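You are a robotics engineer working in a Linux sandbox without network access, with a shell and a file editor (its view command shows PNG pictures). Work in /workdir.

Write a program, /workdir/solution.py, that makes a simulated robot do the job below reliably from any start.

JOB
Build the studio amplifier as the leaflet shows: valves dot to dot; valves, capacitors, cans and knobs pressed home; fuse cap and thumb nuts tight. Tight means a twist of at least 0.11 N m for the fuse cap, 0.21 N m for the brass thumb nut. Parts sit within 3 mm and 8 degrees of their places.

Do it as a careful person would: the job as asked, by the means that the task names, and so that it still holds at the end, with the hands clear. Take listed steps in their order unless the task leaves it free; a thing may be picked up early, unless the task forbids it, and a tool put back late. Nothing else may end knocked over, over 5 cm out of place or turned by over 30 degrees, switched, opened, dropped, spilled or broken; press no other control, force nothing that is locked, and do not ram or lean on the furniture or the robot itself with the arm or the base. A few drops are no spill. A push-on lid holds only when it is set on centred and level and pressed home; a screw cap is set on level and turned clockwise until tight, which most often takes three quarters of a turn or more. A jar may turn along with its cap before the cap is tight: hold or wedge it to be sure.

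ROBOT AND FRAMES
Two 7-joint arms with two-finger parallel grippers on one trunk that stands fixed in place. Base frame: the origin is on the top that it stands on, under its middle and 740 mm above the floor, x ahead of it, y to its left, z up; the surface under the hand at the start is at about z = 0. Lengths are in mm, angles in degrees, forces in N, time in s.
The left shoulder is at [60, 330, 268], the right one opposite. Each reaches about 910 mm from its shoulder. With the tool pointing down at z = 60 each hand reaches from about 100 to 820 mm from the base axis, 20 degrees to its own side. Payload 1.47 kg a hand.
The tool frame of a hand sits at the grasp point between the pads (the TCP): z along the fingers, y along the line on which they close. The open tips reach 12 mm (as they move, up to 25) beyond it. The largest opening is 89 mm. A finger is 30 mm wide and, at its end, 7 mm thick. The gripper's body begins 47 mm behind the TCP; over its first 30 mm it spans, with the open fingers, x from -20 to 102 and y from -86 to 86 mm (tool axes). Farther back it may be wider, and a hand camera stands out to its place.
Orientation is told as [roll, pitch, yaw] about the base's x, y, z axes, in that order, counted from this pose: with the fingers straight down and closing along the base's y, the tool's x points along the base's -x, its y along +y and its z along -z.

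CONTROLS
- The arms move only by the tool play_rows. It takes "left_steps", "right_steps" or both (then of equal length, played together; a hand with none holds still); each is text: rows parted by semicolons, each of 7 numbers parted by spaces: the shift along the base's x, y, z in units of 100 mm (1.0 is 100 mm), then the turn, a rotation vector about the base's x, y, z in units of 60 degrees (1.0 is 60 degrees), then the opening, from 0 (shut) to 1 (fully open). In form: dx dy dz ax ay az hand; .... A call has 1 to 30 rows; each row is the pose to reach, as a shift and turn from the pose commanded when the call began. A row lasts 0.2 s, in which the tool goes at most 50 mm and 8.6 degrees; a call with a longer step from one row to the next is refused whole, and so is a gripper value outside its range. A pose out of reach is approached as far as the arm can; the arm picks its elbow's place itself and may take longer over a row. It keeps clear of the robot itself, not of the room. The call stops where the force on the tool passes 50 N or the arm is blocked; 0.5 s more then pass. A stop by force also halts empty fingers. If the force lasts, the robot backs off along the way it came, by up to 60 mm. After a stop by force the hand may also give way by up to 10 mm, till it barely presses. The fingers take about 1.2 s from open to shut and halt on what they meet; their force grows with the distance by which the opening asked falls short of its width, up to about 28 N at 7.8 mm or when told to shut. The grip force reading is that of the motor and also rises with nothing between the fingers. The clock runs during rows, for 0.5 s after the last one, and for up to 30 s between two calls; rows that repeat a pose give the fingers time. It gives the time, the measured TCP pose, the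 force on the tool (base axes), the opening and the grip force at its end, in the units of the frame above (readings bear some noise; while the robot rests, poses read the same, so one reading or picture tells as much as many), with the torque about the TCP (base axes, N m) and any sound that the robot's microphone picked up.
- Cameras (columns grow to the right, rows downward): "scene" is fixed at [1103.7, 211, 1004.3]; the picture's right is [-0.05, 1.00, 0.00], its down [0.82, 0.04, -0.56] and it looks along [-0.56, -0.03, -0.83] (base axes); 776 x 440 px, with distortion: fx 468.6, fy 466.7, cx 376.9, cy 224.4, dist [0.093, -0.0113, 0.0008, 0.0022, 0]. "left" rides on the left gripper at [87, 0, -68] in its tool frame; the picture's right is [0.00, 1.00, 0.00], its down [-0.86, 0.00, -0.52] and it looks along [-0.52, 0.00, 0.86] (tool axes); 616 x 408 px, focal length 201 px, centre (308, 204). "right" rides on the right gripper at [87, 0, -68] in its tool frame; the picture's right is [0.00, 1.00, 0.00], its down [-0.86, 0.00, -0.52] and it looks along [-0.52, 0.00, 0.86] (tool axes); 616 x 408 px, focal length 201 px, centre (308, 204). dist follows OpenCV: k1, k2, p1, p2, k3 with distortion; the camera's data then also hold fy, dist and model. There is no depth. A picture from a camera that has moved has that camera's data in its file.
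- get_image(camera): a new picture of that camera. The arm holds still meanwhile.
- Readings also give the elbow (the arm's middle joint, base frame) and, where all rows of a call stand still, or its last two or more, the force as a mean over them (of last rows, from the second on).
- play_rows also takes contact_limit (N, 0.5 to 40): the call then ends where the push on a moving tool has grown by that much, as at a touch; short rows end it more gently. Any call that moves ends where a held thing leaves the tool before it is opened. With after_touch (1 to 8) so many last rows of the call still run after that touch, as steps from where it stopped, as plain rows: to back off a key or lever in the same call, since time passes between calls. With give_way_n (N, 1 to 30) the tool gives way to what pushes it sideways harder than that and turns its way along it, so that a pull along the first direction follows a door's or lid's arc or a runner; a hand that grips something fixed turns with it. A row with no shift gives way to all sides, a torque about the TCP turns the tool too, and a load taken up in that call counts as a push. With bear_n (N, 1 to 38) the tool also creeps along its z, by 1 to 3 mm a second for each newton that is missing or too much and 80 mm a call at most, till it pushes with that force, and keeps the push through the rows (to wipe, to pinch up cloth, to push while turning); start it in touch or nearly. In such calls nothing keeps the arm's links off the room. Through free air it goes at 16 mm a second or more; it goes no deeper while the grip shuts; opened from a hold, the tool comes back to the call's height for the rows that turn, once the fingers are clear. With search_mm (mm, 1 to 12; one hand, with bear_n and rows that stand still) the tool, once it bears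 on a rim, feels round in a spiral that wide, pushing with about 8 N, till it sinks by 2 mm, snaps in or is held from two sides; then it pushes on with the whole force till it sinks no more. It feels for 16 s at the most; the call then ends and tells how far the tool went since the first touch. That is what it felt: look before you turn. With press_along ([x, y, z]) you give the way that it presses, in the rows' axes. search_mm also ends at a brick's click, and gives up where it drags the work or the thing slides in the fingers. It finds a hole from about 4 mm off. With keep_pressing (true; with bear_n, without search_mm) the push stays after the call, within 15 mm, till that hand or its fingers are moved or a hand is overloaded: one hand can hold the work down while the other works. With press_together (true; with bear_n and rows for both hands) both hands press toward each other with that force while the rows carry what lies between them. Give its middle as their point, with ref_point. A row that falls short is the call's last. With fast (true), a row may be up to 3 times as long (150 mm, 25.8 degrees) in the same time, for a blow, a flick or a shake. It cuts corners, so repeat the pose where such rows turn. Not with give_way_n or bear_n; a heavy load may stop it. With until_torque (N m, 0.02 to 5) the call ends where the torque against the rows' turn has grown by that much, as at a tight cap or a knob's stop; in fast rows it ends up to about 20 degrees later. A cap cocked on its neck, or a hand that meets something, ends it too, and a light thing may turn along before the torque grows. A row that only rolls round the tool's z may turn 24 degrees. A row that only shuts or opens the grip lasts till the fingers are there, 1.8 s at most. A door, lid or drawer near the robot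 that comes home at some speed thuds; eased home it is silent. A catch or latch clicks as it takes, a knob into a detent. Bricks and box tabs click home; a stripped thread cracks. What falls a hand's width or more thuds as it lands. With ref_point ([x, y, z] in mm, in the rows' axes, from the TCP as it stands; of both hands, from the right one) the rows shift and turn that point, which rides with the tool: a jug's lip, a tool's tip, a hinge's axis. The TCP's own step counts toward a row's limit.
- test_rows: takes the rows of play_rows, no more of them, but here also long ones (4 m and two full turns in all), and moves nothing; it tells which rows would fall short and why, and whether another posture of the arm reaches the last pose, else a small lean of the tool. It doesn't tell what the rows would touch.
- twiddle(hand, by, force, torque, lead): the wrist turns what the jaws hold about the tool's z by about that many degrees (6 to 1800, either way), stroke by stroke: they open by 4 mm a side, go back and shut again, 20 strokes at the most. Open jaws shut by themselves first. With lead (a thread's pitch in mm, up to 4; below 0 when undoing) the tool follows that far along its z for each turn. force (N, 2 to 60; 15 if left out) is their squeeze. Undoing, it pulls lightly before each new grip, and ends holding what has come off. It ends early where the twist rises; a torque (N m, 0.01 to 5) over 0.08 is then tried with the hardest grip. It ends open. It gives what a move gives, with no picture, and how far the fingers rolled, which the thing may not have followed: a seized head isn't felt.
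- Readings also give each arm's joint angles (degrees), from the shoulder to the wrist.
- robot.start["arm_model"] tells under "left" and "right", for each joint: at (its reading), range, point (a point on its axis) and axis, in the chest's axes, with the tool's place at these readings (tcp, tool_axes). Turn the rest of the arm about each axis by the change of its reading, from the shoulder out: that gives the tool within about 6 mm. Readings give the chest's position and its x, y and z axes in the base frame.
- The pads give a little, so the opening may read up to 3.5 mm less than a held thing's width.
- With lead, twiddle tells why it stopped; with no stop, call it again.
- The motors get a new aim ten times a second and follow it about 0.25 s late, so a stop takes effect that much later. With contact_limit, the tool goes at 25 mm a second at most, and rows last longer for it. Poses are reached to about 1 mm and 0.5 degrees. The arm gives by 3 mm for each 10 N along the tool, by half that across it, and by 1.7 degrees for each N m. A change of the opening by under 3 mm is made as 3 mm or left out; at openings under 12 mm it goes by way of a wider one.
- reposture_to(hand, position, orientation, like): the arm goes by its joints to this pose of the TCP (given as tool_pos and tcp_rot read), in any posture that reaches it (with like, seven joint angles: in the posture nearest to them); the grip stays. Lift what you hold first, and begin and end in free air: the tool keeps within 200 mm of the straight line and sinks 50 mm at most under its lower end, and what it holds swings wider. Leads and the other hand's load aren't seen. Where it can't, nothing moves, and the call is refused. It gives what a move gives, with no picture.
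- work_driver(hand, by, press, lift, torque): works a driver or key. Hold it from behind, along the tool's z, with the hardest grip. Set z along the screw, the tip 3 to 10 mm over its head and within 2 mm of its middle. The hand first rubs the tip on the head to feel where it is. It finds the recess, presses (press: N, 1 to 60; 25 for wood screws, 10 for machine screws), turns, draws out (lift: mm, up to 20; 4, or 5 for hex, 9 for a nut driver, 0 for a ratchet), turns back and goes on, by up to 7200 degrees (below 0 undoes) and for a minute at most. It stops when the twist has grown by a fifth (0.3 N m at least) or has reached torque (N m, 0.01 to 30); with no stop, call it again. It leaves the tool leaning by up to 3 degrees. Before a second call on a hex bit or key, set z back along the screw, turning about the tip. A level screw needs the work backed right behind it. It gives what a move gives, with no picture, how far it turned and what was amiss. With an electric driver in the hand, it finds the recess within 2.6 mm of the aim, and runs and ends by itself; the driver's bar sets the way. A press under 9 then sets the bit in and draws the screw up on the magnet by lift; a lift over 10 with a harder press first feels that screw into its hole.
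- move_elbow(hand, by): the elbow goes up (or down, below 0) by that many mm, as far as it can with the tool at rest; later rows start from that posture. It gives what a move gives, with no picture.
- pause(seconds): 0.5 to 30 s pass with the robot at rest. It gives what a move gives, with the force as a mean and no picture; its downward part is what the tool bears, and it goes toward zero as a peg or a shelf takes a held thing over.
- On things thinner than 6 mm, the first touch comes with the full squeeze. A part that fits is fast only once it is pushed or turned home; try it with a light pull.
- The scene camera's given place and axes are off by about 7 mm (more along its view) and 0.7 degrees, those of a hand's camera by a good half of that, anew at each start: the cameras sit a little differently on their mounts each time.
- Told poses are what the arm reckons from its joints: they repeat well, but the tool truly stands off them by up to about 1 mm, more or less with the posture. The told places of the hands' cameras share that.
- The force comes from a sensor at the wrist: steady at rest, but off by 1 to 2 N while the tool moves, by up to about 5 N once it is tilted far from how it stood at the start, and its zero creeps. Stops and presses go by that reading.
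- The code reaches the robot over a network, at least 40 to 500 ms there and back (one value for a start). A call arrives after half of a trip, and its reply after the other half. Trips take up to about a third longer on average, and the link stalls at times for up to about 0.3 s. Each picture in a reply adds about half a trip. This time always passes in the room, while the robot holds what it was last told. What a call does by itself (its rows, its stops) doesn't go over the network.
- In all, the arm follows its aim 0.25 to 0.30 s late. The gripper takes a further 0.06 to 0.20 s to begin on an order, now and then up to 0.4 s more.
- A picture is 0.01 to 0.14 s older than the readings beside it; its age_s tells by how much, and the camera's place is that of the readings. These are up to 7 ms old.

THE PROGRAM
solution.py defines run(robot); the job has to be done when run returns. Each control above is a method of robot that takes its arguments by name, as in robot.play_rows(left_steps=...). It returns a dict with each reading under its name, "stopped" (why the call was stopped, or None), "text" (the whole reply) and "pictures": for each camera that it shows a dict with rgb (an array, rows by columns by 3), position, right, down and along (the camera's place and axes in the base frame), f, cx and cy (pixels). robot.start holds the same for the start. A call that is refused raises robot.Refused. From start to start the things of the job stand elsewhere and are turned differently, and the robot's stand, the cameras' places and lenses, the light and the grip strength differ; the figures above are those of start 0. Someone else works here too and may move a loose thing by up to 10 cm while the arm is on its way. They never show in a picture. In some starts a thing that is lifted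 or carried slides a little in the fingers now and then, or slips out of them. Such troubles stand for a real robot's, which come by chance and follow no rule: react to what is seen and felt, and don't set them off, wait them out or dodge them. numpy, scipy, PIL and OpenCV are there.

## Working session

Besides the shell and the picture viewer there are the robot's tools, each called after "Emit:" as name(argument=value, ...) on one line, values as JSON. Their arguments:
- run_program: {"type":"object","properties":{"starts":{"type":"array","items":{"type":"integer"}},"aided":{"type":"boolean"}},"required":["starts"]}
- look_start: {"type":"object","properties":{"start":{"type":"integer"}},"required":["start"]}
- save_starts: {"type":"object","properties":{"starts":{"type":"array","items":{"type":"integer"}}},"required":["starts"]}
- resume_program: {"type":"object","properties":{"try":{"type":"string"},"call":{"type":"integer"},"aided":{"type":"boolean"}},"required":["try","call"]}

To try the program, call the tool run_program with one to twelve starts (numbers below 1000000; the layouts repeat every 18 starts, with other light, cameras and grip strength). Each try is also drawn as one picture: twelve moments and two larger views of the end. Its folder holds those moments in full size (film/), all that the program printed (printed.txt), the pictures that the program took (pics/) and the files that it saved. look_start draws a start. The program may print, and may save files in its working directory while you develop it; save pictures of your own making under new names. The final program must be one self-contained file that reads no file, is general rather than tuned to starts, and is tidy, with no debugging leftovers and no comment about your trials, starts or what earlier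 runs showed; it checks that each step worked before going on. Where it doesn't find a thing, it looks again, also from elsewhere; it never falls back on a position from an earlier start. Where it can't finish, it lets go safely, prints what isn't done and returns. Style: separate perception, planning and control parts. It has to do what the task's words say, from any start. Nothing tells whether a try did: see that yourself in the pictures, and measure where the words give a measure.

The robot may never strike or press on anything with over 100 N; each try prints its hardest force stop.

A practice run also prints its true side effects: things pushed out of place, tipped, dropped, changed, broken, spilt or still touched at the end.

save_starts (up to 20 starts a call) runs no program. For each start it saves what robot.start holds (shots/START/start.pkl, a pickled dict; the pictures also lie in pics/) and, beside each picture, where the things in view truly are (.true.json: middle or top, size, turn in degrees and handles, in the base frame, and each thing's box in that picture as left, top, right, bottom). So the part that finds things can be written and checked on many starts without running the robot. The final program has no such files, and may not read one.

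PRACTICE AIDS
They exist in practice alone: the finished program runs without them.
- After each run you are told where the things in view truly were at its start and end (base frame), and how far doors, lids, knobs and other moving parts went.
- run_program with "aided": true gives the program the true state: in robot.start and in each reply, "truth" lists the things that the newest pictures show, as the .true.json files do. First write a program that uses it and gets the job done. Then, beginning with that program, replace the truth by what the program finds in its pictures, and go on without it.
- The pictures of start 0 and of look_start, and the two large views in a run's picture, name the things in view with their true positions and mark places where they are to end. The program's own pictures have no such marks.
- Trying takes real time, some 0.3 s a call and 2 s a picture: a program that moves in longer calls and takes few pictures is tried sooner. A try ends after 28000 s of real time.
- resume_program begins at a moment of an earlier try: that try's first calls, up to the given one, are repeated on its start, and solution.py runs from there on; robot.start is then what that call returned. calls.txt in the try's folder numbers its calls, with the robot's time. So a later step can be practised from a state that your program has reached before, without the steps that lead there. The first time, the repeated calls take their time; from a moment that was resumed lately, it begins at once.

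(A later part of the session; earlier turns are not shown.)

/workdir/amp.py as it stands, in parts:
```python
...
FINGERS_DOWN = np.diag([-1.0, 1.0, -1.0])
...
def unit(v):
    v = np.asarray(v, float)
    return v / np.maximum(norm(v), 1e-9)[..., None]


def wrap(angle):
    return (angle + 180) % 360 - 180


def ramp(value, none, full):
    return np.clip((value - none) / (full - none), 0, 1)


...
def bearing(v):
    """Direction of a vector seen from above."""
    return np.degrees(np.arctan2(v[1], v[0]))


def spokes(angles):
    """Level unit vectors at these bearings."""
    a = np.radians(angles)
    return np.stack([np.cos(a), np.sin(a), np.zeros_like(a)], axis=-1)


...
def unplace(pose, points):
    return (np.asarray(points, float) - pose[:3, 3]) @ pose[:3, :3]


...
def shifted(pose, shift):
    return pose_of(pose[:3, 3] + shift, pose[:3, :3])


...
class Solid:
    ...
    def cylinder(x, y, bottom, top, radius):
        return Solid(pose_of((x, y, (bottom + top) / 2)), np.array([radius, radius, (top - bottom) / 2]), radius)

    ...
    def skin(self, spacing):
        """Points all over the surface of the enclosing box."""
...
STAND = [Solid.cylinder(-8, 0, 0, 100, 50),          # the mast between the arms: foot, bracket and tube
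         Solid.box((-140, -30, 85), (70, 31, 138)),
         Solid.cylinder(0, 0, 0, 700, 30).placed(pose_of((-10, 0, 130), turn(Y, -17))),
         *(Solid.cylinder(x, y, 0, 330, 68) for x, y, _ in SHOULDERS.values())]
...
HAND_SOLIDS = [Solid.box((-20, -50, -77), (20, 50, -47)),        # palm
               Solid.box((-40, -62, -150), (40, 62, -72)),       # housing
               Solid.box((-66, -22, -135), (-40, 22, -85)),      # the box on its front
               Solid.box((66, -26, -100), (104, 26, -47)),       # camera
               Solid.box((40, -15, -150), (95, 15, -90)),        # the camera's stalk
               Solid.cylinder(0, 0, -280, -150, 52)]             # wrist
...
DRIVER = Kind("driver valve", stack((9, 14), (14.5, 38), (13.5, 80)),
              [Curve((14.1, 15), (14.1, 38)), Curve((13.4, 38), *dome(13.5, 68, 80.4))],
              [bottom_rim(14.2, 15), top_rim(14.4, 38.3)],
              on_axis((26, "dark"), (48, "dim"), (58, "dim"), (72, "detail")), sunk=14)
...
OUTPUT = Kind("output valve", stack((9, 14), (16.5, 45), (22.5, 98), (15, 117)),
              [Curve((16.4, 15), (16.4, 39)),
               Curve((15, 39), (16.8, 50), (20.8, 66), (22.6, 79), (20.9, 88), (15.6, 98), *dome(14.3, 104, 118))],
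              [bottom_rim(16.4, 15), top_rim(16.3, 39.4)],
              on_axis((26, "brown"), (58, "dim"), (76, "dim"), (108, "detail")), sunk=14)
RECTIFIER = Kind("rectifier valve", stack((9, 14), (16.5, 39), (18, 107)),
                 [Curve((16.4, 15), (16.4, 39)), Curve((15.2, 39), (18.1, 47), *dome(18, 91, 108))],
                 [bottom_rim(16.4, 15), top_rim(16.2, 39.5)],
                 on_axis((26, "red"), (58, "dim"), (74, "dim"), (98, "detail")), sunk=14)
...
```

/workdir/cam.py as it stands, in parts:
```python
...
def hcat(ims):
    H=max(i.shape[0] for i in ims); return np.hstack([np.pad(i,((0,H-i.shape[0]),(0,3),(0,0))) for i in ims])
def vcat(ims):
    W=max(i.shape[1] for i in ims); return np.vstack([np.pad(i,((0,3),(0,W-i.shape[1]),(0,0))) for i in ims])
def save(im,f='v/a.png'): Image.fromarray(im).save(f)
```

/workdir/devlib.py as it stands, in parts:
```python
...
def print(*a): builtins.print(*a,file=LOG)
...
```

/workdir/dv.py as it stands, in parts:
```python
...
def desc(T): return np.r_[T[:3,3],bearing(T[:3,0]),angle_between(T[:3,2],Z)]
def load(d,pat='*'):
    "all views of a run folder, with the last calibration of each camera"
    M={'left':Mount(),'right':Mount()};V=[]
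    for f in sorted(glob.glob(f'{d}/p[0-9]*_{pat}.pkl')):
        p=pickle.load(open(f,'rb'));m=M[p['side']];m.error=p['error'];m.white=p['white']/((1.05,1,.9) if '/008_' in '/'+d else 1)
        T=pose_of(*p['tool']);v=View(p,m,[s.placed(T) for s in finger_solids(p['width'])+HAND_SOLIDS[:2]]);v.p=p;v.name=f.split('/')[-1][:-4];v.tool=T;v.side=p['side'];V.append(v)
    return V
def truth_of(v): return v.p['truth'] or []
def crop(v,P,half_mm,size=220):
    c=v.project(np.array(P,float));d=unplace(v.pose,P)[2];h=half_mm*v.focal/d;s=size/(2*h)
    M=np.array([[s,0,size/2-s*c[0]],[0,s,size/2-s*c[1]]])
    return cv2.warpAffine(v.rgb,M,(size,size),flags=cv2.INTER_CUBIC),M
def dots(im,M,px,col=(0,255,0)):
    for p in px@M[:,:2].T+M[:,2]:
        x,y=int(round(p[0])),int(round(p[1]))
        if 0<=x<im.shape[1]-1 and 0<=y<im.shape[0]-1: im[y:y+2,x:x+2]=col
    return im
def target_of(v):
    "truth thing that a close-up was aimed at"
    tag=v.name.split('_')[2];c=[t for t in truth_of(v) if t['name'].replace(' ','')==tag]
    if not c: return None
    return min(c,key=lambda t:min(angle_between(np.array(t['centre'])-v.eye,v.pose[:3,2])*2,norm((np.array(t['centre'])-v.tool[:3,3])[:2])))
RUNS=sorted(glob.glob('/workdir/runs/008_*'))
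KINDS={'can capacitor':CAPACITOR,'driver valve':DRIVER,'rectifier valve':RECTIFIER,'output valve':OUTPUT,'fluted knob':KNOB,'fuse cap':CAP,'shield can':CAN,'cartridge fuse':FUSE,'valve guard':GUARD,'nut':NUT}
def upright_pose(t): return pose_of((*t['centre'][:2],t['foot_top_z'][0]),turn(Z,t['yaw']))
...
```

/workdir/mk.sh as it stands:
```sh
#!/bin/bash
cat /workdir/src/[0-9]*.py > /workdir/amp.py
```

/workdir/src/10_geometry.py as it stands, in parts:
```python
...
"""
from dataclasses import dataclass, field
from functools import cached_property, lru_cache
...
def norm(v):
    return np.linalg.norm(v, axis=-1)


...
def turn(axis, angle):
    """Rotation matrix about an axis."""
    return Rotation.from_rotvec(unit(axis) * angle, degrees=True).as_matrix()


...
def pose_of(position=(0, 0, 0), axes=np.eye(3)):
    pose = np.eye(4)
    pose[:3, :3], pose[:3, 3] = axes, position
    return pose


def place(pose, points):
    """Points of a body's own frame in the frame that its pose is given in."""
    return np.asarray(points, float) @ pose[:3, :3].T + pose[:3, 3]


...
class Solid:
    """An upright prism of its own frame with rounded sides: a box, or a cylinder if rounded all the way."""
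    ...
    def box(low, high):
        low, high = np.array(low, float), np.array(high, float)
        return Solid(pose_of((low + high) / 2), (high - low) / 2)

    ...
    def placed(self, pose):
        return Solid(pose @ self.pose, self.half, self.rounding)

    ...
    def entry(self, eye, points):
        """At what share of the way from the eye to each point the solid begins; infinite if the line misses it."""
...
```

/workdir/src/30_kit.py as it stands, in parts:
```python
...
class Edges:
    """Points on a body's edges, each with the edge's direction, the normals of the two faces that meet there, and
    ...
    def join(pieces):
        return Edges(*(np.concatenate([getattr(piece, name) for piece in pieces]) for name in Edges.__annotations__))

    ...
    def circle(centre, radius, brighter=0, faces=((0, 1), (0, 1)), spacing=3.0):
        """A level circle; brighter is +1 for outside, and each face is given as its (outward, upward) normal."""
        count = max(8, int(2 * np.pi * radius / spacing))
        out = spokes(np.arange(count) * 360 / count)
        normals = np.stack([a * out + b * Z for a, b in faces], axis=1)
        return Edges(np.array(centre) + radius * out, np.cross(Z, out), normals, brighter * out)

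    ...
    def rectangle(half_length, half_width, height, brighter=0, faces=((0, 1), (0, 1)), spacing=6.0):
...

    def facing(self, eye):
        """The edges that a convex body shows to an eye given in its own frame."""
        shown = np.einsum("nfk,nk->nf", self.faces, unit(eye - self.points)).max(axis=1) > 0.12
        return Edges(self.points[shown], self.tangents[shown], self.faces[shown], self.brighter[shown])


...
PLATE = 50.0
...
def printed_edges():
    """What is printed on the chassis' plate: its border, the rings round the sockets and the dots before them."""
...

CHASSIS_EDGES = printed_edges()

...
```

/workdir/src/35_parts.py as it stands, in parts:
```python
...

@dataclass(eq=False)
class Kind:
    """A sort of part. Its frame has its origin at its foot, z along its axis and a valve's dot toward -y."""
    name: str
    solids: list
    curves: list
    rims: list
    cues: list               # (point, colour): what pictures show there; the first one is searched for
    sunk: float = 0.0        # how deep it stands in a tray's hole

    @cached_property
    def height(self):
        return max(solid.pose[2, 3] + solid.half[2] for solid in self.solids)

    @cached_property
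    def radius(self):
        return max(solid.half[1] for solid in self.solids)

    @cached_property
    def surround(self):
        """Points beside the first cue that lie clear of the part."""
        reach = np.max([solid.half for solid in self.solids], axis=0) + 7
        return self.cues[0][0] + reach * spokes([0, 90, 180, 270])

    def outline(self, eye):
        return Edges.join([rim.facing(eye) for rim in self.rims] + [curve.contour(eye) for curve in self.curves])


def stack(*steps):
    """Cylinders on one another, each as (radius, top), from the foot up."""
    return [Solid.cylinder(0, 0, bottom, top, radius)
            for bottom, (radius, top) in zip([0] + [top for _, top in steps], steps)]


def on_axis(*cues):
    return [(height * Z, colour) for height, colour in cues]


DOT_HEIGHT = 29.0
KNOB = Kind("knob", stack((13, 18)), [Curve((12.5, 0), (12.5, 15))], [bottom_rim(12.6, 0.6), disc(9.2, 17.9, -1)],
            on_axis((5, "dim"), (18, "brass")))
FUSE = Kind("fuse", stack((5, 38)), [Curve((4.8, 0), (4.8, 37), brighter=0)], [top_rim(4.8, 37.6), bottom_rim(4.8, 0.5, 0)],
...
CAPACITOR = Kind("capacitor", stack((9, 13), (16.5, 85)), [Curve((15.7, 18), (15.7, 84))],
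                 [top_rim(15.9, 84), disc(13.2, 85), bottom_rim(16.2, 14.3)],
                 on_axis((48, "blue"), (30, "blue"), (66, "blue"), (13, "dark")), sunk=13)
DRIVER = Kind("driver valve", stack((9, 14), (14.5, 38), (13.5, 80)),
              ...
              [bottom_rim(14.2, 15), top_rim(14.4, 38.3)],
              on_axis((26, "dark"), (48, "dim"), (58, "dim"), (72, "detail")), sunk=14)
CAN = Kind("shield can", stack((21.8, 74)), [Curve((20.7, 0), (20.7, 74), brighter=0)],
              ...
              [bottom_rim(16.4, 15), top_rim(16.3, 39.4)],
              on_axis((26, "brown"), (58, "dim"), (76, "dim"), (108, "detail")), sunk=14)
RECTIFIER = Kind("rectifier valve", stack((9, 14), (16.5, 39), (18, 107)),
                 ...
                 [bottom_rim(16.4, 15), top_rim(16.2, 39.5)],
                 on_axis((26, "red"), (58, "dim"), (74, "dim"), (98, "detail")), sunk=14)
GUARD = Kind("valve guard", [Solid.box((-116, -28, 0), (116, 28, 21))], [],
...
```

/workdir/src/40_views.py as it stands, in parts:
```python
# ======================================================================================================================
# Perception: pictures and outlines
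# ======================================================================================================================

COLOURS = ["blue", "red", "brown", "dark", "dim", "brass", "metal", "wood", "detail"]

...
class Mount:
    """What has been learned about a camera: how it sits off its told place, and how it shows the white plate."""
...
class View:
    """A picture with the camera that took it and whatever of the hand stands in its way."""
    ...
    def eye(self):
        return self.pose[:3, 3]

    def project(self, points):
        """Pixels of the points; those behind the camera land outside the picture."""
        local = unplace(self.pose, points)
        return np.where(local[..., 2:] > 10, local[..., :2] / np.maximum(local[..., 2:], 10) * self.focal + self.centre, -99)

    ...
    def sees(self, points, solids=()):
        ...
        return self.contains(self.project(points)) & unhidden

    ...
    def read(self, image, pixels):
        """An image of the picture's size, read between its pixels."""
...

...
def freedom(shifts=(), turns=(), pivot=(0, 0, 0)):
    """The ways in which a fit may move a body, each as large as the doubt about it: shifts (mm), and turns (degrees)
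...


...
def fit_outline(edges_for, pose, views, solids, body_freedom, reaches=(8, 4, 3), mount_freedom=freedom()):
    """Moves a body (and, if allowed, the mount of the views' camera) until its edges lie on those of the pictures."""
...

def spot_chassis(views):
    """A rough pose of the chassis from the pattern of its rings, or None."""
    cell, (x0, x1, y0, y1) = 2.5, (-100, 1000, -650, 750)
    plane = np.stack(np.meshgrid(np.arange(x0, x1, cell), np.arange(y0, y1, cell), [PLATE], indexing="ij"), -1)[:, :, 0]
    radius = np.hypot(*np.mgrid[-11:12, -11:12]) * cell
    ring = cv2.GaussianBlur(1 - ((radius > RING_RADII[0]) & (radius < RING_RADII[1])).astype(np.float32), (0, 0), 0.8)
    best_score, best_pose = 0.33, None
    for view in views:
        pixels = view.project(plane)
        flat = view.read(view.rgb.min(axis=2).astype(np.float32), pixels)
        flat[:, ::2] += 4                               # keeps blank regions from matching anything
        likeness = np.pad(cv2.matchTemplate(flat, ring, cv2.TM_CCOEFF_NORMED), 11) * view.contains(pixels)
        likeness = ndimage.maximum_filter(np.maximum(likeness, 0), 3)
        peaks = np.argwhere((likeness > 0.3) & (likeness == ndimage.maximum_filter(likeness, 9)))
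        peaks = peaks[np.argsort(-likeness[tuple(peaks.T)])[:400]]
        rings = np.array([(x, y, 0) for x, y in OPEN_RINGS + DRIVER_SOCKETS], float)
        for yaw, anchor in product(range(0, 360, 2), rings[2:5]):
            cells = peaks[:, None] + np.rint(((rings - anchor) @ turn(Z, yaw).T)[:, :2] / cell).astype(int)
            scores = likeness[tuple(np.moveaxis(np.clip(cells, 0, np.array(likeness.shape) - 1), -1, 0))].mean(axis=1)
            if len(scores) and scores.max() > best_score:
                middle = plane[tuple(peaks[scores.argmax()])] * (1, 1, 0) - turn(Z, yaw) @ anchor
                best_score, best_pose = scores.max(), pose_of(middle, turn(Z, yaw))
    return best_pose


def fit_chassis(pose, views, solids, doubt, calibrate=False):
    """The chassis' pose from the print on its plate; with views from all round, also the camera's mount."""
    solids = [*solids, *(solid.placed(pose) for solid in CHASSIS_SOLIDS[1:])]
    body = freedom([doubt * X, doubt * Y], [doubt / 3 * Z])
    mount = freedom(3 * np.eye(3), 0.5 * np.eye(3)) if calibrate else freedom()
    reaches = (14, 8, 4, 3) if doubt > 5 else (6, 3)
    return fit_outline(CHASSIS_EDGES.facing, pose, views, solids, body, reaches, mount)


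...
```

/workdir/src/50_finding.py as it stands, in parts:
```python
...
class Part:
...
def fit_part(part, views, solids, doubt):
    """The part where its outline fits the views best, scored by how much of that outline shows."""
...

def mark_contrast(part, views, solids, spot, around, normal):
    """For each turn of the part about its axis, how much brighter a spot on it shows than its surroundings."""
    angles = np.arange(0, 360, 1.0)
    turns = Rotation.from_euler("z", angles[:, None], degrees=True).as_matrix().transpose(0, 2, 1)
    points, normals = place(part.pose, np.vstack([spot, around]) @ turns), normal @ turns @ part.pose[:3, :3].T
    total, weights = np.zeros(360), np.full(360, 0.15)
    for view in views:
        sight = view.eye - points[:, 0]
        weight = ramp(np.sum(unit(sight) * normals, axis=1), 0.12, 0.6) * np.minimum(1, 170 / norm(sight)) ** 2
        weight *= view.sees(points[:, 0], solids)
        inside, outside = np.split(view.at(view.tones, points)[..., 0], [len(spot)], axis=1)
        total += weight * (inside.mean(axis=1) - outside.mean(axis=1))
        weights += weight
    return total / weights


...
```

```bash
cd /workdir; python - <<'E'
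import re
p='src/30_kit.py';s=open(p).read()
i=s.index('CHASSIS_EDGES = printed_edges()')
s=s[:i]+'''@dataclass(eq=False)
class Fixture:
    """The chassis or a tray. Its first shape is the box on whose top parts may rest."""
    shapes: list
    edges: Edges
    holes: list = ()
    pose: np.ndarray = None

    @property
    def solids(self):
        return [shape.placed(self.pose) for shape in self.shapes]

    @property
    def top(self):
        return 2 * self.shapes[0].half[2]

    def at(self, pose):
        return replace(self, pose=pose)


def tray(half_length, half_width, holes=()):
    rim = Edges.rectangle(half_length, half_width, TRAY_TOP, faces=((0, 1), (1, 0)))
    return Fixture([Solid.box((-half_length, -half_width, 0), (half_length, half_width, TRAY_TOP))],
                   Edges.join([rim, *(Edges.circle((x, y, TRAY_TOP), 9, +1, spacing=2) for x, y in holes)]), holes)


TRAY_TOP = 20.0
CHASSIS = Fixture(CHASSIS_SHAPES, printed_edges())
VALVE_TRAY = tray(105, 140, [(-75, -100), (0, -100), (75, -100), (-40, 0), (50, 0), (-60, 100), (30, 100)])
SMALL_TRAY = tray(120, 150)

'''
s=s.replace('CHASSIS_SOLIDS','CHASSIS_SHAPES')
open(p,'w').write(s)
p='src/10_geometry.py';s=open(p).read()
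s=s.replace('import dataclass, field','import dataclass, field, replace')
open(p,'w').write(s)
p='src/35_parts.py';s=open(p).read()
s=s.replace('DOT_HEIGHT = 29.0','DOT_HEIGHT = 30.2')
open(p,'w').write(s)
p='src/40_views.py';s=open(p).read()
i=s.index('# ======================================================================================================================\n# Perception: the chassis')
head=s[:i]
spot=s[s.index('def spot_chassis'):s.index('def fit_chassis')]
s=head+'''# ======================================================================================================================
# Perception: the chassis and the trays
# ======================================================================================================================

'''+spot+'''def fit_fixture(fixture, views, solids, doubt, calibrate=False):
    """Fits a fixture by its edges; with views from all round, also the mount of their camera."""
    body = freedom([doubt * X, doubt * Y], [doubt / 3 * Z])
    mount = freedom(3 * np.eye(3), 0.5 * np.eye(3)) if calibrate else freedom()
    reaches = (14, 8, 4, 3) if doubt > 5 else (6, 3)
    return fit_outline(fixture.edges.facing, fixture.pose, views, [*solids, *fixture.solids], body, reaches, mount)


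def white_of(chassis, views):
    """The colour that a camera gives to white, judged by the cream of the bare plate."""
    spots = place(chassis.pose, [(x, y, PLATE) for x in range(-40, 130, 10) for y in (-38, 34)])
    colours = np.concatenate([view.at(view.rgb, spots[view.sees(spots, chassis.solids)]) for view in views])
    return np.median(colours, axis=0) / (1.05, 1.0, 0.9)


def spot_trays(views, solids):
    """Rough poses of the two wooden trays, but for half a turn; a tray that does not show is left out."""
    cell = 5.0
    plane = np.stack(np.meshgrid(np.arange(-100, 1100, cell), np.arange(-650, 800, cell), [TRAY_TOP], indexing="ij"), -1)[:, :, 0]
    votes, seen = np.zeros(plane.shape[:2]), np.full(plane.shape[:2], 1e-12)
    for view in views:
        weight = view.sees(plane, solids) / norm(plane - view.eye) ** 2
        wood, grey = np.moveaxis(view.at(view.colours, plane)[..., [COLOURS.index("wood"), COLOURS.index("metal")]] / 255, -1, 0)
        votes, seen = votes + weight * (wood - grey), seen + weight
    wood = np.clip(2 * votes / seen, -1, 1).astype(np.float32)
    around = np.stack([*np.mgrid[-45:46, -45:46] * cell, np.zeros((91, 91))], axis=-1)
    found = []
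    for fixture, yaw in product((VALVE_TRAY, SMALL_TRAY), range(0, 180, 3)):
        beyond = (np.abs(around @ turn(Z, yaw)) - fixture.shapes[0].half)[..., :2].max(axis=-1)
        inner, outer = (beyond < 0) & (beyond > -20), (beyond > 0) & (beyond < 20)
        pattern = inner / inner.sum() + 0.5 * (beyond < 0) / (beyond < 0).sum() - 1.5 * outer / outer.sum()
        scores = cv2.filter2D(wood, -1, pattern.astype(np.float32), borderType=cv2.BORDER_CONSTANT) / 3
        best = np.unravel_index(scores.argmax(), scores.shape)
        found.append((scores[best], fixture, pose_of(plane[best] * (1, 1, 0), turn(Z, yaw))))
    poses = {}
    for score, fixture, pose in sorted(found, key=lambda entry: -entry[0]):
        if score > 0.3 and fixture not in poses and all(norm(pose[:3, 3] - other[:3, 3]) > 200 for other in poses.values()):
            poses[fixture] = pose
    return poses


def fit_tray(fixture, views, solids):
    """The pose, of those a quarter turn apart, at which a roughly placed tray's rim and holes show best."""
    turned = [fixture.at(fixture.pose @ pose_of(axes=turn(Z, yaw))) for yaw in (0, 90, 180, 270)]
    return max((fit_fixture(option, views, solids, 6) for option in turned), key=lambda fit: fit.support).pose

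'''
open(p,'w').write(s)
E
./mk.sh; cat > t.py <<'E'
from dv import *
for d in RUNS:
    V=load(d);st=pickle.load(open(d+'/start.pkl','rb'));tr=st['truth']
    ch=[t for t in tr if 'chassis' in t['name']][0];C=CHASSIS.at(pose_of((*ch['centre'][:2],0),turn(Z,ch['yaw'])))
    cap=[t for t in tr if t['name']=='fuse cap'][0];R=turn(Z,cap['yaw']);ST=pose_of(np.array(cap['centre'])*(1,1,0)-R@(90,-110,0),R)
    sc=View(st['pictures']['scene'],Mount());sc.mount.white=white_of(C,[sc])
    cal=[v for v in V if 'cal' in v.name];sol=STAND+C.solids
    t0=time.time();T=spot_trays(cal+[sc],sol);t1=time.time()
    o=f"{d[-2:]} {t1-t0:.1f}s "
    for F,side in((VALVE_TRAY,'right'),(SMALL_TRAY,'left')):
        if F not in T: o+=' MISSING';continue
        W=[v for v in V if v.side==side and('cal' in v.name or 'survey' in v.name)]
        f=F.at(T[F]);fits=[fit_fixture(f.at(f.pose@pose_of(axes=turn(Z,y))),W,sol,6) for y in(0,90,180,270)]
        b=max(fits,key=lambda f:f.support)
        o+=f" | {desc(T[F])[[0,1,3]].round()} {np.array([q.support for q in fits])} {desc(b.pose)[[0,1,3]].round(1)}"
    f=fit_fixture(C,[v for v in cal if v.side=='left'],[],3)
    print(o,desc(ST)[[0,1,3]].round(),f'ch {f.support:.2f}',f'{time.time()-t1:.1f}s')
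E
python t.py
```

```text
19 4.4s  | [ 205. -115.   45.] [0.47 0.09 0.34 0.08] [ 202.5 -118.2   44.3] | [685. 350.  39.] [0.59 0.2  0.59 0.2 ] [690.9 353.4  37. ] [692. 353.  37.] ch 0.73 1.7s
21 4.3s  | [ 205. -110.   45.] [0.55 0.07 0.39 0.08] [ 205.7 -110.1   43.7] | [645. 355.  54.] [0.5  0.18 0.5  0.18] [648.3 356.7  53.8] [647. 357.  54.] ch 0.67 1.6s
22 4.1s  | [ 195. -130.   45.] [0.55 0.11 0.4  0.09] [ 194.3 -130.8   44.8] | [630. 350.  48.] [0.52 0.17 0.52 0.17] [630.3 349.3  47.3] [631. 348.  47.] ch 0.70 1.6s
23 4.3s  | [ 195. -105.   42.] [0.41 0.08 0.33 0.06] [ 195.2 -106.    40.6] | [645. 365.  42.] [0.59 0.2  0.59 0.2 ] [ 646.6  367.4 -136.9] [646. 367.  43.] ch 0.72 2.1s
25 3.8s  | [ 210. -110.   42.] [0.48 0.08 0.4  0.08] [ 211.9 -111.1   41.8] | [710. 365. 132.] [0.42 0.54 0.42 0.54] [672.8 375.6  40.3] [672. 375.  40.] ch 0.70 1.4s
28 3.8s  | [ 195. -120.   45.] [0.55 0.11 0.39 0.09] [ 194.6 -124.2   46.6] | [660. 355.  33.] [0.54 0.12 0.54 0.12] [ 660.6  357.  -147.3] [662. 356.  33.] ch 0.68 1.1s
29 3.4s  | [ 210. -115.   45.] [0.53 0.09 0.42 0.09] [ 208.  -116.8   45. ] | [655. 330.  42.] [0.61 0.23 0.61 0.23] [655.2 331.6  41. ] [655. 332.  41.] ch 0.71 1.2s
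30 3.5s  | [ 210. -110.   42.] [0.5  0.11 0.4  0.1 ] [ 208.1 -115.1   42.6] | [700. 330.  45.] [0.61 0.29 0.61 0.29] [702.9 335.   44.3] [703. 337.  44.] ch 0.70 1.3s
31 3.4s  | [ 205. -115.   45.] [0.51 0.1  0.39 0.09] [ 201.1 -117.9   47. ] | [650. 385.  48.] [0.56 0.19 0.56 0.19] [ 653.2  390.4 -133. ] [652. 391.  47.] ch 0.73 1.2s
33 3.5s  | [ 210. -115.   45.] [0.49 0.11 0.4  0.08] [ 208.5 -115.7   45. ] | [665. 340.  36.] [0.57 0.33 0.57 0.33] [668.7 341.6  34. ] [668. 342.  34.] ch 0.71 1.2s
34 3.5s  | [ 210. -115.   45.] [0.5  0.08 0.37 0.07] [ 208.9 -117.8   45.2] | [700. 350.  33.] [0.56 0.11 0.56 0.11] [ 704.5  352.9 -148. ] [704. 355.  32.] ch 0.73 1.3s
35 3.5s  | [210. -95.  42.] [0.52 0.08 0.42 0.08] [212.  -96.3  41.9] | [720. 350. 123.] [0.44 0.31 0.44 0.31] [731.6 356.5 124.1] [687. 366.  34.] ch 0.71 1.2s
```

```bash
cd /workdir; python - <<'E'
p='src/40_views.py';s=open(p).read()
i=s.index('    poses = {}\n    for score, fixture, pose in sorted(found')
s=s[:i]+'''    guesses = {}
    for score, fixture, pose in sorted(found, key=lambda entry: -entry[0]):
        near = [other for other, poses in guesses.items() if norm(poses[0][:3, 3] - pose[:3, 3]) < 200]
        if score > 0.3 and not near and fixture not in guesses:
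            guesses[fixture] = [pose]
        elif near == [fixture] and all(abs(pose[:3, 0] @ other[:3, 0]) < 0.5 for other in guesses[fixture]):
            guesses[fixture].append(pose)
    return guesses


def fit_tray(fixture, guesses, views, solids):
    """The tray where its rim and holes show best, starting from each guess and from half a turn further."""
    fits = [fit_fixture(fixture.at(pose @ pose_of(axes=turn(Z, yaw))), views, solids, 8)
            for pose in guesses for yaw in (0, 180)]
    return fixture.at(max(fits, key=lambda fit: fit.support).pose)

'''
s=s.replace('"""Rough poses of the two wooden trays, but for half a turn; a tray that does not show is left out."""','"""For each of the two wooden trays that shows, its likeliest pose and the likeliest one crosswise to that."""')
open(p,'w').write(s)
E
./mk.sh; python - <<'E'
s=open('/workdir/t.py').read()
s=s.replace("f=F.at(T[F]);fits=[fit_fixture(f.at(f.pose@pose_of(axes=turn(Z,y))),W,sol,6) for y in(0,90,180,270)]","fits=[fit_fixture(F.at(P@pose_of(axes=turn(Z,y))),W,sol,8) for P in T[F] for y in(0,180)]").replace("desc(T[F])","desc(T[F][0])")
open('/workdir/t.py','w').write(s)
E
python t.py
```

```text
19 3.8s  | [ 205. -115.   45.] [0.47 0.34] [ 202.5 -118.2   44.3] | [685. 350.  39.] [0.59 0.59 0.42 0.42] [690.9 353.4  37. ] [692. 353.  37.] ch 0.73 1.0s
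21 4.0s  | [ 205. -110.   45.] [0.55 0.39 0.22 0.22] [ 205.7 -110.1   43.7] | [645. 355.  54.] [0.49 0.5  0.35 0.35] [ 648.3  356.6 -126.2] [647. 357.  54.] ch 0.67 1.4s
22 3.9s  | [ 195. -130.   45.] [0.55 0.4 ] [ 194.3 -130.8   44.8] | [630. 350.  48.] [0.52 0.52 0.38 0.38] [630.3 349.3  47.3] [631. 348.  47.] ch 0.70 1.1s
23 3.8s  | [ 195. -105.   42.] [0.41 0.33] [ 195.2 -106.    40.6] | [645. 365.  42.] [0.59 0.59 0.48 0.48] [646.6 367.4  43.1] [646. 367.  43.] ch 0.72 1.0s
25 3.9s  | [ 210. -110.   42.] [0.48 0.4 ] [ 211.9 -111.1   41.8] | [710. 365. 132.] [0.42 0.42 0.54 0.54] [ 672.8  375.6 -139.7] [672. 375.  40.] ch 0.70 1.0s
28 3.6s  | [ 195. -120.   45.] [0.55 0.39] [ 194.6 -124.2   46.6] | [660. 355.  33.] [0.54 0.54 0.47 0.47] [ 660.6  357.  -147.3] [662. 356.  33.] ch 0.68 0.9s
29 3.7s  | [ 210. -115.   45.] [0.53 0.42 0.24 0.24] [ 208.  -116.8   45. ] | [655. 330.  42.] [0.61 0.61 0.41 0.41] [655.2 331.6  41. ] [655. 332.  41.] ch 0.71 1.3s
30 3.8s  | [ 210. -110.   42.] [0.5 0.4] [ 208.1 -115.1   42.6] | [700. 330.  45.] [0.61 0.61 0.45 0.45] [702.9 335.1  44.3] [703. 337.  44.] ch 0.70 1.2s
31 4.2s  | [ 205. -115.   45.] [0.51 0.39] [ 201.1 -117.9   47. ] | [650. 385.  48.] [0.56 0.56 0.47 0.47] [ 653.2  390.4 -133. ] [652. 391.  47.] ch 0.73 1.1s
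33 4.0s  | [ 210. -115.   45.] [0.49 0.4  0.25 0.25] [ 208.5 -115.7   45. ] | [665. 340.  36.] [0.57 0.57 0.47 0.47] [668.7 341.6  34. ] [668. 342.  34.] ch 0.71 1.4s
34 3.9s  | [ 210. -115.   45.] [0.5  0.37 0.12 0.08] [ 208.9 -117.8   45.2] | [700. 350.  33.] [0.56 0.56 0.47 0.47] [ 704.5  352.9 -148. ] [704. 355.  32.] ch 0.73 1.4s
35 3.8s  | [210. -95.  42.] [0.52 0.42 0.28 0.27] [212.  -96.3  41.9] | [720. 350. 123.] [0.44 0.44 0.5  0.5 ] [688.8 366.3  34.1] [687. 366.  34.] ch 0.71 1.4s
```

```bash
cd /workdir; python - <<'E'
p='src/30_kit.py';s=open(p).read()
s=s.replace('''    def facing(self, eye):
        """The edges that a convex body shows to an eye given in its own frame."""
        shown = np.einsum("nfk,nk->nf", self.faces, unit(eye - self.points)).max(axis=1) > 0.12
        return Edges(self.points[shown], self.tangents[shown], self.faces[shown], self.brighter[shown])
''','''    def where(self, chosen):
        return Edges(self.points[chosen], self.tangents[chosen], self.faces[chosen], self.brighter[chosen])

    def facing(self, eye):
        """The edges that a convex body shows to an eye given in its own frame."""
        return self.where(np.einsum("nfk,nk->nf", self.faces, unit(eye - self.points)).max(axis=1) > 0.12)
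''')
open(p,'w').write(s)
p='src/35_parts.py';s=open(p).read()
s=s.replace('''@dataclass(eq=False)
class Kind:''','''@dataclass
class Mark:
    """What tells which way round a part is: points that show lighter than some others beside them."""
    light: np.ndarray
    dark: np.ndarray
    normal: np.ndarray
    least_contrast: float
    band: tuple              # the heights between which the part's outline lies near the mark


def dot(radius):
    """The white dot on a valve's base."""
    def patch(*sizes):
        flat = np.concatenate([size * spokes(np.arange(0, 360, 30)) for size in sizes])
        return radius * spokes(np.degrees(flat[:, 0] / radius) - 90) + (30.2 + flat[:, 1:2]) * Z

    return Mark(patch(1.2, 2.8), patch(6, 7), -Y, 0.12, (14, 42))


def beside(points, shift):
    return np.vstack([points + shift, points - shift])


POINTER_LINE = np.array([(0, y, 17.9) for y in np.arange(3.5, 8.1, 0.75)])
POINTER = Mark(beside(POINTER_LINE, 1.8 * X), POINTER_LINE, Z, 0.03, (17, 19))
PIN_LINES = beside(np.arange(0, 10)[:, None] * Z, 6 * X)
PINS = Mark(PIN_LINES, np.vstack([beside(PIN_LINES, 3 * X), beside(PIN_LINES, 3 * Y)]), -Z, 0.08, (12, 30))


@dataclass(eq=False)
class Kind:''')
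s=s.replace('''    sunk: float = 0.0        # how deep it stands in a tray's hole
''','''    sunk: float = 0.0        # how deep it stands in a tray's hole
    mark: Mark = None
''')
s=s.replace('DOT_HEIGHT = 30.2\n','')
s=s.replace('on_axis((5, "dim"), (18, "brass")))','on_axis((5, "dim"), (18, "brass")), mark=POINTER)')
s=s.replace('(13, "dark")), sunk=13)','(13, "dark")), sunk=13, mark=PINS)')
s=s.replace('(72, "detail")), sunk=14)','(72, "detail")), sunk=14, mark=dot(14.3))')
s=s.replace('(108, "detail")), sunk=14)','(108, "detail")), sunk=14, mark=dot(16.5))')
s=s.replace('(98, "detail")), sunk=14)','(98, "detail")), sunk=14, mark=dot(16.5))')
open(p,'w').write(s)
p='src/50_finding.py';s=open(p).read()
i=s.index('def mark_contrast')
s=s[:i]+'''def mark_contrast(part, view, solids):
    """For each turn of the part about its axis, how plainly a view shows its mark there, and what that counts for."""
    mark = part.kind.mark

    def near_mark(eye):
        edges = part.kind.outline(eye)
        return edges.where((edges.points[:, 2] > mark.band[0]) & (edges.points[:, 2] < mark.band[1]))

    pose = fit_outline(near_mark, part.pose, [view], solids, freedom(1.5 * part.pose[:3, :2].T), (4, 3)).pose
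    turns = Rotation.from_euler("z", np.arange(360)[:, None], degrees=True).as_matrix().transpose(0, 2, 1)
    light, dark = place(pose, mark.light @ turns), place(pose, mark.dark @ turns)
    sight = view.eye - light.mean(axis=1)
    squareness = np.sum(unit(sight) * (mark.normal @ turns @ pose[:3, :3].T), axis=1)
    weight = ramp(squareness, 0.12, 0.6) * np.minimum(1, 170 / norm(sight)) ** 2 * view.sees(light.mean(axis=1), solids)
    return view.at(view.tones, light)[..., 0].mean(axis=1) - view.at(view.tones, dark)[..., 0].mean(axis=1), weight


def read_mark(part, views, solids, within=180):
    """By how much the part's frame has to turn about its axis to lie on its mark, or None if no mark shows."""
    contrasts, weights = zip(*(mark_contrast(part, view, solids) for view in views))
    plainness = np.sum(np.multiply(contrasts, weights), axis=0) / (np.sum(weights, axis=0) + 0.15)
    best = int(np.argmax(plainness * (np.abs(wrap(np.arange(360))) <= within)))
    read_mark.detail = plainness[best]
    if plainness[best] < part.kind.mark.least_contrast:
        return None
    hump = best + np.arange(-15, 16)
    return wrap(np.average(hump, weights=np.maximum(plainness[hump % 360] - 0.6 * plainness[best], 0)))

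'''
open(p,'w').write(s)
E
./mk.sh; cat > t.py <<'E'
from dv import *
import collections
R=collections.defaultdict(list);S=collections.defaultdict(list)
rng=np.random.default_rng(0)
for d in RUNS:
    V=load(d);st=pickle.load(open(d+'/start.pkl','rb'));tr=st['truth']
    ch=[t for t in tr if 'chassis' in t['name']][0];C=CHASSIS.at(pose_of((*ch['centre'][:2],0),turn(Z,ch['yaw'])))
    sol=STAND+C.solids
    for v in V:
        t=target_of(v)
        if not t or t['tilt']>3: continue
        K=KINDS[t['name']];P=upright_pose(t)
        s2=sol+[Solid.cylinder(*t['centre'][:2],0,20 if (K.sunk and 3<t['foot_top_z'][0]<10) else 0.1,40)]
        steep=abs(v.p['width']-60)<5
        p=fit_part(Part(K,shifted(P,(*rng.normal(0,1.5,2),0))),[v],s2,3)
        fake=[]
        for k in range(4):
            q=shifted(P,spokes(rng.uniform(0,360))*rng.uniform(K.radius*2+10,80))
            if all(norm((np.array(o['centre'])-q[:3,3])[:2])>K.radius+22 for o in truth_of(v) ) and v.sees(Part(K,q).middle): fake.append(fit_part(Part(K,q),[v],s2,3).score)
        S[K.name,steep].append((p.score,max(fake+[0]),norm(p.pose[:3,3]-P[:3,3])))
        if K.mark and K is not CAPACITOR:
            a=read_mark(p,[v],s2);eye=unplace(P,v.eye)
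            R[K.name,steep].append((99 if a is None else a,read_mark.detail,wrap(bearing(eye)+90)))
    W={s:[v for v in V if v.side==s and 'survey' in v.name] for s in('left','right')}
    for t in tr:
        K=KINDS.get(t['name'])
        if K and K.mark and K is not CAPACITOR and t['tilt']<3:
            w=W['left' if K is KNOB else 'right'];P=upright_pose(t)
            a=read_mark(Part(K,P),w,sol);R[K.name,'survey'].append((99 if a is None else a,read_mark.detail,0))
for k,x in sorted(S.items()):
    x=np.array(x);print(k,len(x),'true',np.percentile(x[:,0],[0,10,50]),'fake',np.percentile(x[:,1],[50,90,100]),'err',np.percentile(x[:,2],[50,100]))
for k,x in R.items():
    print(k,' '.join(f"{a:.0f}/{c*100:.0f}"+(f"@{b:.0f}" if abs(a)>4 and b else '') for a,c,b in x))
E
python t.py
```

```text
('capacitor', False) 16 true [0.6  0.63 0.71] fake [0.14 0.21 0.24] err [0.77 1.6 ]
('capacitor', True) 16 true [0.53 0.6  0.72] fake [0.09 0.13 0.13] err [0.69 1.93]
('driver valve', False) 20 true [0.3  0.39 0.51] fake [0.1  0.19 0.23] err [0.68 2.3 ]
('driver valve', True) 20 true [0.33 0.4  0.54] fake [0.08 0.12 0.16] err [0.82 1.4 ]
('fuse', False) 12 true [0.32 0.35 0.44] fake [0.04 0.07 0.14] err [1.41 2.35]
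('fuse', True) 12 true [0.32 0.34 0.36] fake [0.06 0.14 0.22] err [1.11 1.89]
('fuse cap', False) 12 true [0.58 0.59 0.68] fake [0.06 0.13 0.15] err [1.08 2.67]
('fuse cap', True) 12 true [0.53 0.57 0.63] fake [0.06 0.1  0.13] err [1.03 1.5 ]
('knob', False) 15 true [0.49 0.61 0.66] fake [0.07 0.16 0.29] err [0.67 1.84]
('knob', True) 15 true [0.52 0.58 0.69] fake [0.07 0.12 0.21] err [0.81 1.91]
('output valve', False) 22 true [0.27 0.34 0.46] fake [0.1  0.15 0.19] err [0.8  1.48]
('output valve', True) 25 true [0.36 0.41 0.45] fake [0.09 0.14 0.21] err [0.82 2.02]
('rectifier valve', False) 6 true [0.32 0.33 0.45] fake [0.1  0.14 0.14] err [0.93 1.34]
('rectifier valve', True) 8 true [0.4  0.41 0.51] fake [0.07 0.13 0.13] err [1.11 1.64]
('shield can', False) 15 true [0.42 0.5  0.55] fake [0.14 0.19 0.23] err [1.09 2.13]
('shield can', True) 15 true [0.46 0.55 0.61] fake [0.12 0.16 0.2 ] err [0.99 1.78]
('valve guard', False) 12 true [0.63 0.65 0.7 ] fake [0.34 0.43 0.45] err [1.24 2.09]
('valve guard', True) 12 true [0.56 0.62 0.69] fake [0.23 0.36 0.43] err [0.95 1.8 ]
('driver valve', False) 1/55 1/51 -0/62 -3/24 4/46 -1/41 -0/56 -0/55 15/38@11 -0/65 99/1@94 8/22@-23 3/34 -1/45 -2/52 2/42 3/44 1/40 99/9@-61 0/92
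('driver valve', True) 99/2@-100 99/2@101 99/1@92 1/48 99/2@104 99/2@-73 99/1@-85 99/2@-77 99/1@-79 99/2@100 99/3@-178 -4/18@-54 -1/48 99/1@88 99/3@-143 99/2@121 99/8@64 -4/27@-52 99/3@-152 99/10@68
('output valve', True) 1/48 99/0@-62 99/0@-112 99/1@-123 99/0@96 99/2@57 99/0@105 99/0@-108 99/0@94 99/0@-118 99/0@-73 99/0@-101 99/1@122 99/1@-134 99/1@128 99/4@57 99/1@105 99/1@69 99/1@117 1/17 99/0@-85 99/1@-58 99/1@-90 99/1@67 99/1@114
('output valve', False) 3/15 -3/29 3/36 -3/21 1/45 0/20 2/47 -1/39 -1/30 1/44 2/25 -4/25 -7/16@41 -0/33 -1/45 1/47 2/34 -0/66 0/55 1/47 -1/29 -0/42
('knob', False) -1/29 11/7@91 1/31 -4/22 3/30 -2/28 -8/9@-32 -1/29 -5/15@-39 -3/26 3/23 2/24 -2/29 -4/23@-27 -3/40
('knob', True) -6/32@-99 1/20 1/44 -6/27@-120 -5/29@-63 -7/24@-94 -8/16@-92 3/16 3/30 2/22 5/33@104 -5/32@-77 4/24 3/35 -4/41@-120
('driver valve', 'survey') 99/7 99/2 99/10 99/8 99/1 99/9 99/3 99/11 3/27 -107/18 99/8 4/12 99/7 99/1 0/41 99/9 99/9 4/24 4/18 1/41
('rectifier valve', 'survey') 3/14 0/13 -1/15 99/7 99/3 99/2 99/1 4/37 2/32
('output valve', 'survey') 5/16 3/12 1/22 2/27 3/18 3/22 1/17 2/19 2/21 1/29 0/30 1/39 1/27 -35/25 0/29 -1/33 2/22 2/27 1/23 1/24 0/31 0/40 1/32 1/41
('knob', 'survey') 2/9 0/9 -3/10 1/4 -4/3 -6/3 2/9 1/8 -4/9 1/8 -5/7 -7/7 4/6 -1/5 -8/5 4/4 3/3 99/3 2/7 3/6 -4/7 2/8 -0/6 -5/7 2/6 1/7 -6/4 4/8 -2/8 -6/9 1/5 4/6 4/6 -0/11 -2/9 -7/10
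('rectifier valve', False) -1/61 2/46 99/6@-71 -1/51 -0/28 -0/42
('rectifier valve', True) 99/0@-82 -0/13 99/1@-159 99/1@63 99/1@104 99/3@-65 -2/23 99/1@82
```

```bash
cd /workdir; cat > t.py <<'E'
from dv import *
ims=[];ims2=[]
for d in RUNS:
    V=load(d);sol=STAND
    for v in V:
        t=target_of(v)
        if not t or t['tilt']>3: continue
        K=KINDS[t['name']];P=upright_pose(t)
        if K.mark and K is not CAPACITOR:
            s2=sol+[Solid.cylinder(*t['centre'][:2],0,20 if (K.sunk and 3<t['foot_top_z'][0]<10) else 0.1,40)]
            p=fit_part(Part(K,P),[v],s2,3);a=read_mark(p,[v],s2)
            if a is not None and abs(a)>(4.5 if K is KNOB else 3.4):
                m=K.mark
                f=lambda eye:(lambda e:e.where((e.points[:,2]>m.band[0])&(e.points[:,2]<m.band[1])))(K.outline(eye))
                Q=fit_outline(f,p.pose,[v],s2,freedom(1.5*np.eye(3)[:2]),(4,3)).pose
                im,M=crop(v,place(Q,(0,0,16 if K is KNOB else 30)),17 if K is KNOB else 26,220)
                dots(im,M,v.project(place(Q,f(unplace(Q,v.eye)).points)))
                dots(im,M,v.project(place(Q,m.dark if K is KNOB else m.light[12:])),(255,0,0))
                cv2.putText(im,f'{a:.0f}',(3,16),0,.6,(255,0,255),2);(ims if K is KNOB else ims2).append(im)
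save(vcat([hcat(ims[:6]),hcat(ims[6:12]),hcat(ims2[:6])]))
E
python t.py
```

```text
(no output)
```

View /workdir/v/a.png

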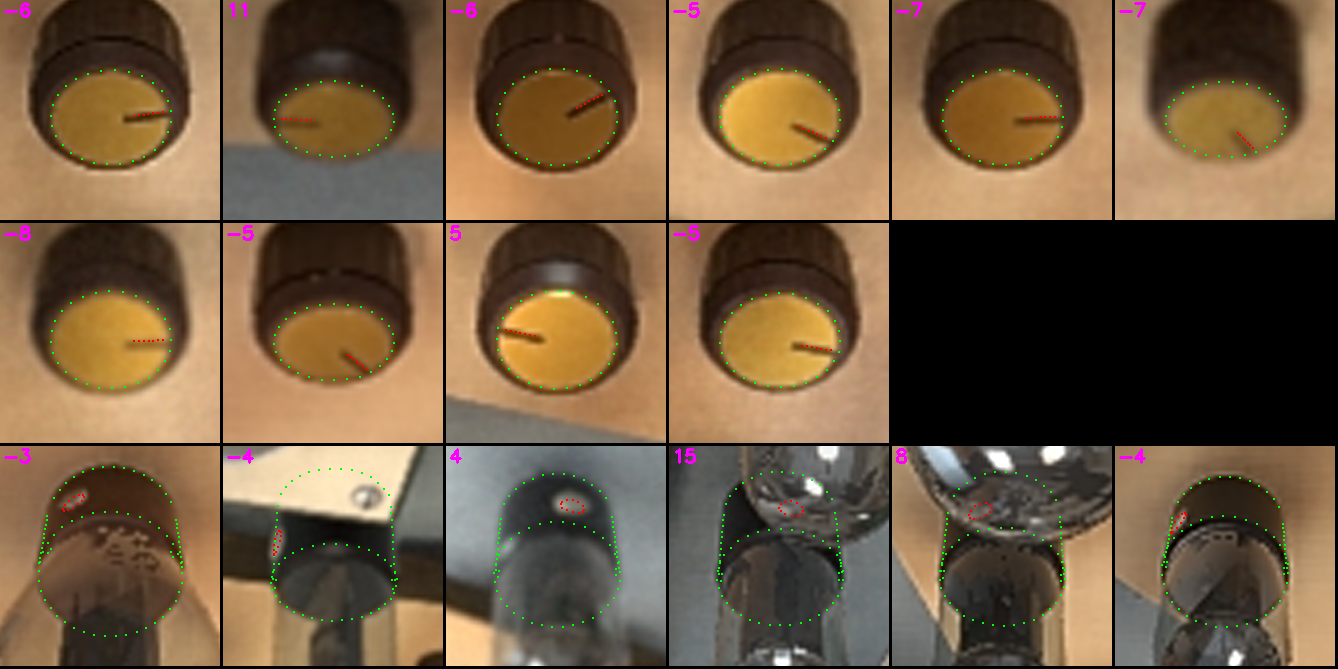

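```bash
cd /workdir; cat > t.py <<'E'
from dv import *
import amp
data=[]
for d in RUNS:
    V=load(d)
    for v in V:
        t=target_of(v)
        if not t or t['tilt']>3: continue
        K=KINDS[t['name']];P=upright_pose(t)
        if K.mark and K is not CAPACITOR:
            s2=STAND+[Solid.cylinder(*t['centre'][:2],0,20 if (K.sunk and 3<t['foot_top_z'][0]<10) else 0.1,40)]
            for o in truth_of(v):
                if o is not t and o['tilt']<3: s2=s2+(Part(KINDS[o['name']],upright_pose(o)).solids if o['name'] in KINDS else CHASSIS.at(upright_pose(o)).solids)
            p=fit_part(Part(K,P),[v],s2,3)
            if read_mark(p,[v],s2) is not None: data.append((K,p,v,s2))
def ev(K):
    e=np.array([x for x in(read_mark(p,[v],s) for k,p,v,s in data if k is K) if x is not None]);return f'n{len(e)} m{e.mean():.1f} s{e.std():.2f} x{abs(e).max():.1f}'
for h in(18.1,18.3,18.5,18.7):
    L=np.array([(0,y,h) for y in np.arange(3.5,8.1,.75)]);KNOB.mark=Mark(beside(L,1.8*X),L,Z,.03,(17,19));print('knob',h,ev(KNOB))
def dot2(radius,h):
    def patch(*sizes):
        flat=np.concatenate([s*spokes(np.arange(0,360,30)) for s in sizes]);return radius*spokes(np.degrees(flat[:,0]/radius)-90)+(h+flat[:,1:2])*Z
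    return Mark(patch(1.2,2.8),patch(6,7),-Y,.12,(14,42))
for K,r in((DRIVER,14.3),(OUTPUT,16.5),(RECTIFIER,16.5)):
    for dr in(-.4,0,.4,.8):
        o=[]
        for h in(29.6,30.2,30.8): K.mark=dot2(r+dr,h);o.append(ev(K))
        print(K.name,dr,o)
E
python t.py
```

```text
knob 18.1 n30 m-0.9 s3.38 x8.5
knob 18.3 n30 m-0.8 s2.44 x6.2
knob 18.5 n30 m-0.6 s1.77 x4.6
knob 18.7 n30 m-0.5 s1.70 x4.3
driver valve -0.4 ['n19 m-0.1 s1.46 x3.4', 'n19 m-0.2 s1.67 x3.9', 'n19 m-0.3 s1.85 x4.2']
driver valve 0 ['n19 m-0.2 s1.81 x4.0', 'n19 m-0.3 s2.09 x4.5', 'n19 m-0.4 s2.35 x4.8']
driver valve 0.4 ['n18 m-0.1 s2.15 x4.7', 'n19 m-0.4 s2.65 x5.2', 'n19 m-0.5 s2.95 x5.7']
driver valve 0.8 ['n18 m-0.1 s2.66 x5.6', 'n18 m-0.2 s3.08 x6.1', 'n18 m-0.3 s3.40 x6.9']
output valve -0.4 ['n23 m0.3 s1.58 x3.4', 'n23 m0.3 s1.70 x3.4', 'n22 m0.1 s1.74 x3.5']
output valve 0 ['n23 m0.2 s1.54 x3.3', 'n23 m0.2 s1.67 x3.6', 'n23 m0.1 s1.81 x3.9']
output valve 0.4 ['n23 m0.0 s1.63 x4.1', 'n23 m0.0 s1.78 x4.4', 'n23 m0.0 s1.95 x4.7']
output valve 0.8 ['n22 m-0.2 s1.93 x5.1', 'n23 m-0.2 s2.05 x5.3', 'n23 m-0.1 s2.20 x5.5']
rectifier valve -0.4 ['n7 m-0.5 s1.17 x2.1', 'n7 m-0.5 s1.19 x1.9', 'n7 m-0.5 s1.29 x2.2']
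rectifier valve 0 ['n7 m-0.3 s0.85 x1.3', 'n7 m-0.3 s1.00 x1.8', 'n7 m-0.3 s1.16 x2.1']
rectifier valve 0.4 ['n7 m-0.1 s0.98 x1.6', 'n7 m-0.1 s1.18 x2.0', 'n7 m-0.1 s1.40 x2.3']
rectifier valve 0.8 ['n5 m0.5 s1.35 x2.9', 'n6 m0.1 s1.78 x3.1', 'n7 m0.0 s1.86 x3.3']
```

```bash
cd /workdir; python - <<'E'
p='src/35_parts.py';s=open(p).read()
s=s.replace('(30.2 + flat','(29.6 + flat').replace('(0, y, 17.9) for y','(0, y, 18.6) for y').replace('dot(14.3)','dot(14.0)')
open(p,'w').write(s)
E
./mk.sh; cat > t.py <<'E'
from dv import *
ims=[]
for s,side in((0,'left'),(4,'left'),(2,'right'),(17,'left'),(9,'right')):
    st=pickle.load(open(f'shots/{s}/start.pkl','rb'));v=View(st['pictures']['scene'],Mount())
    T=pose_of(st[side+'_tool_pos'],FINGERS_DOWN)
    im,M=crop(v,place(T,(0,0,-100)),150,420)
    if len(ims)<3:
      for sol in HAND_SOLIDS[1:3]:
        h=sol.half;P=sol.skin(6);L=unplace(sol.pose,P);k=np.isclose(np.abs(L),h).sum(1)>=2
        dots(im,M,v.project(place(T,P[k])))
    ims.append(im)
save(hcat(ims[:4]))
E
python t.py
```

```text
(no output)
```

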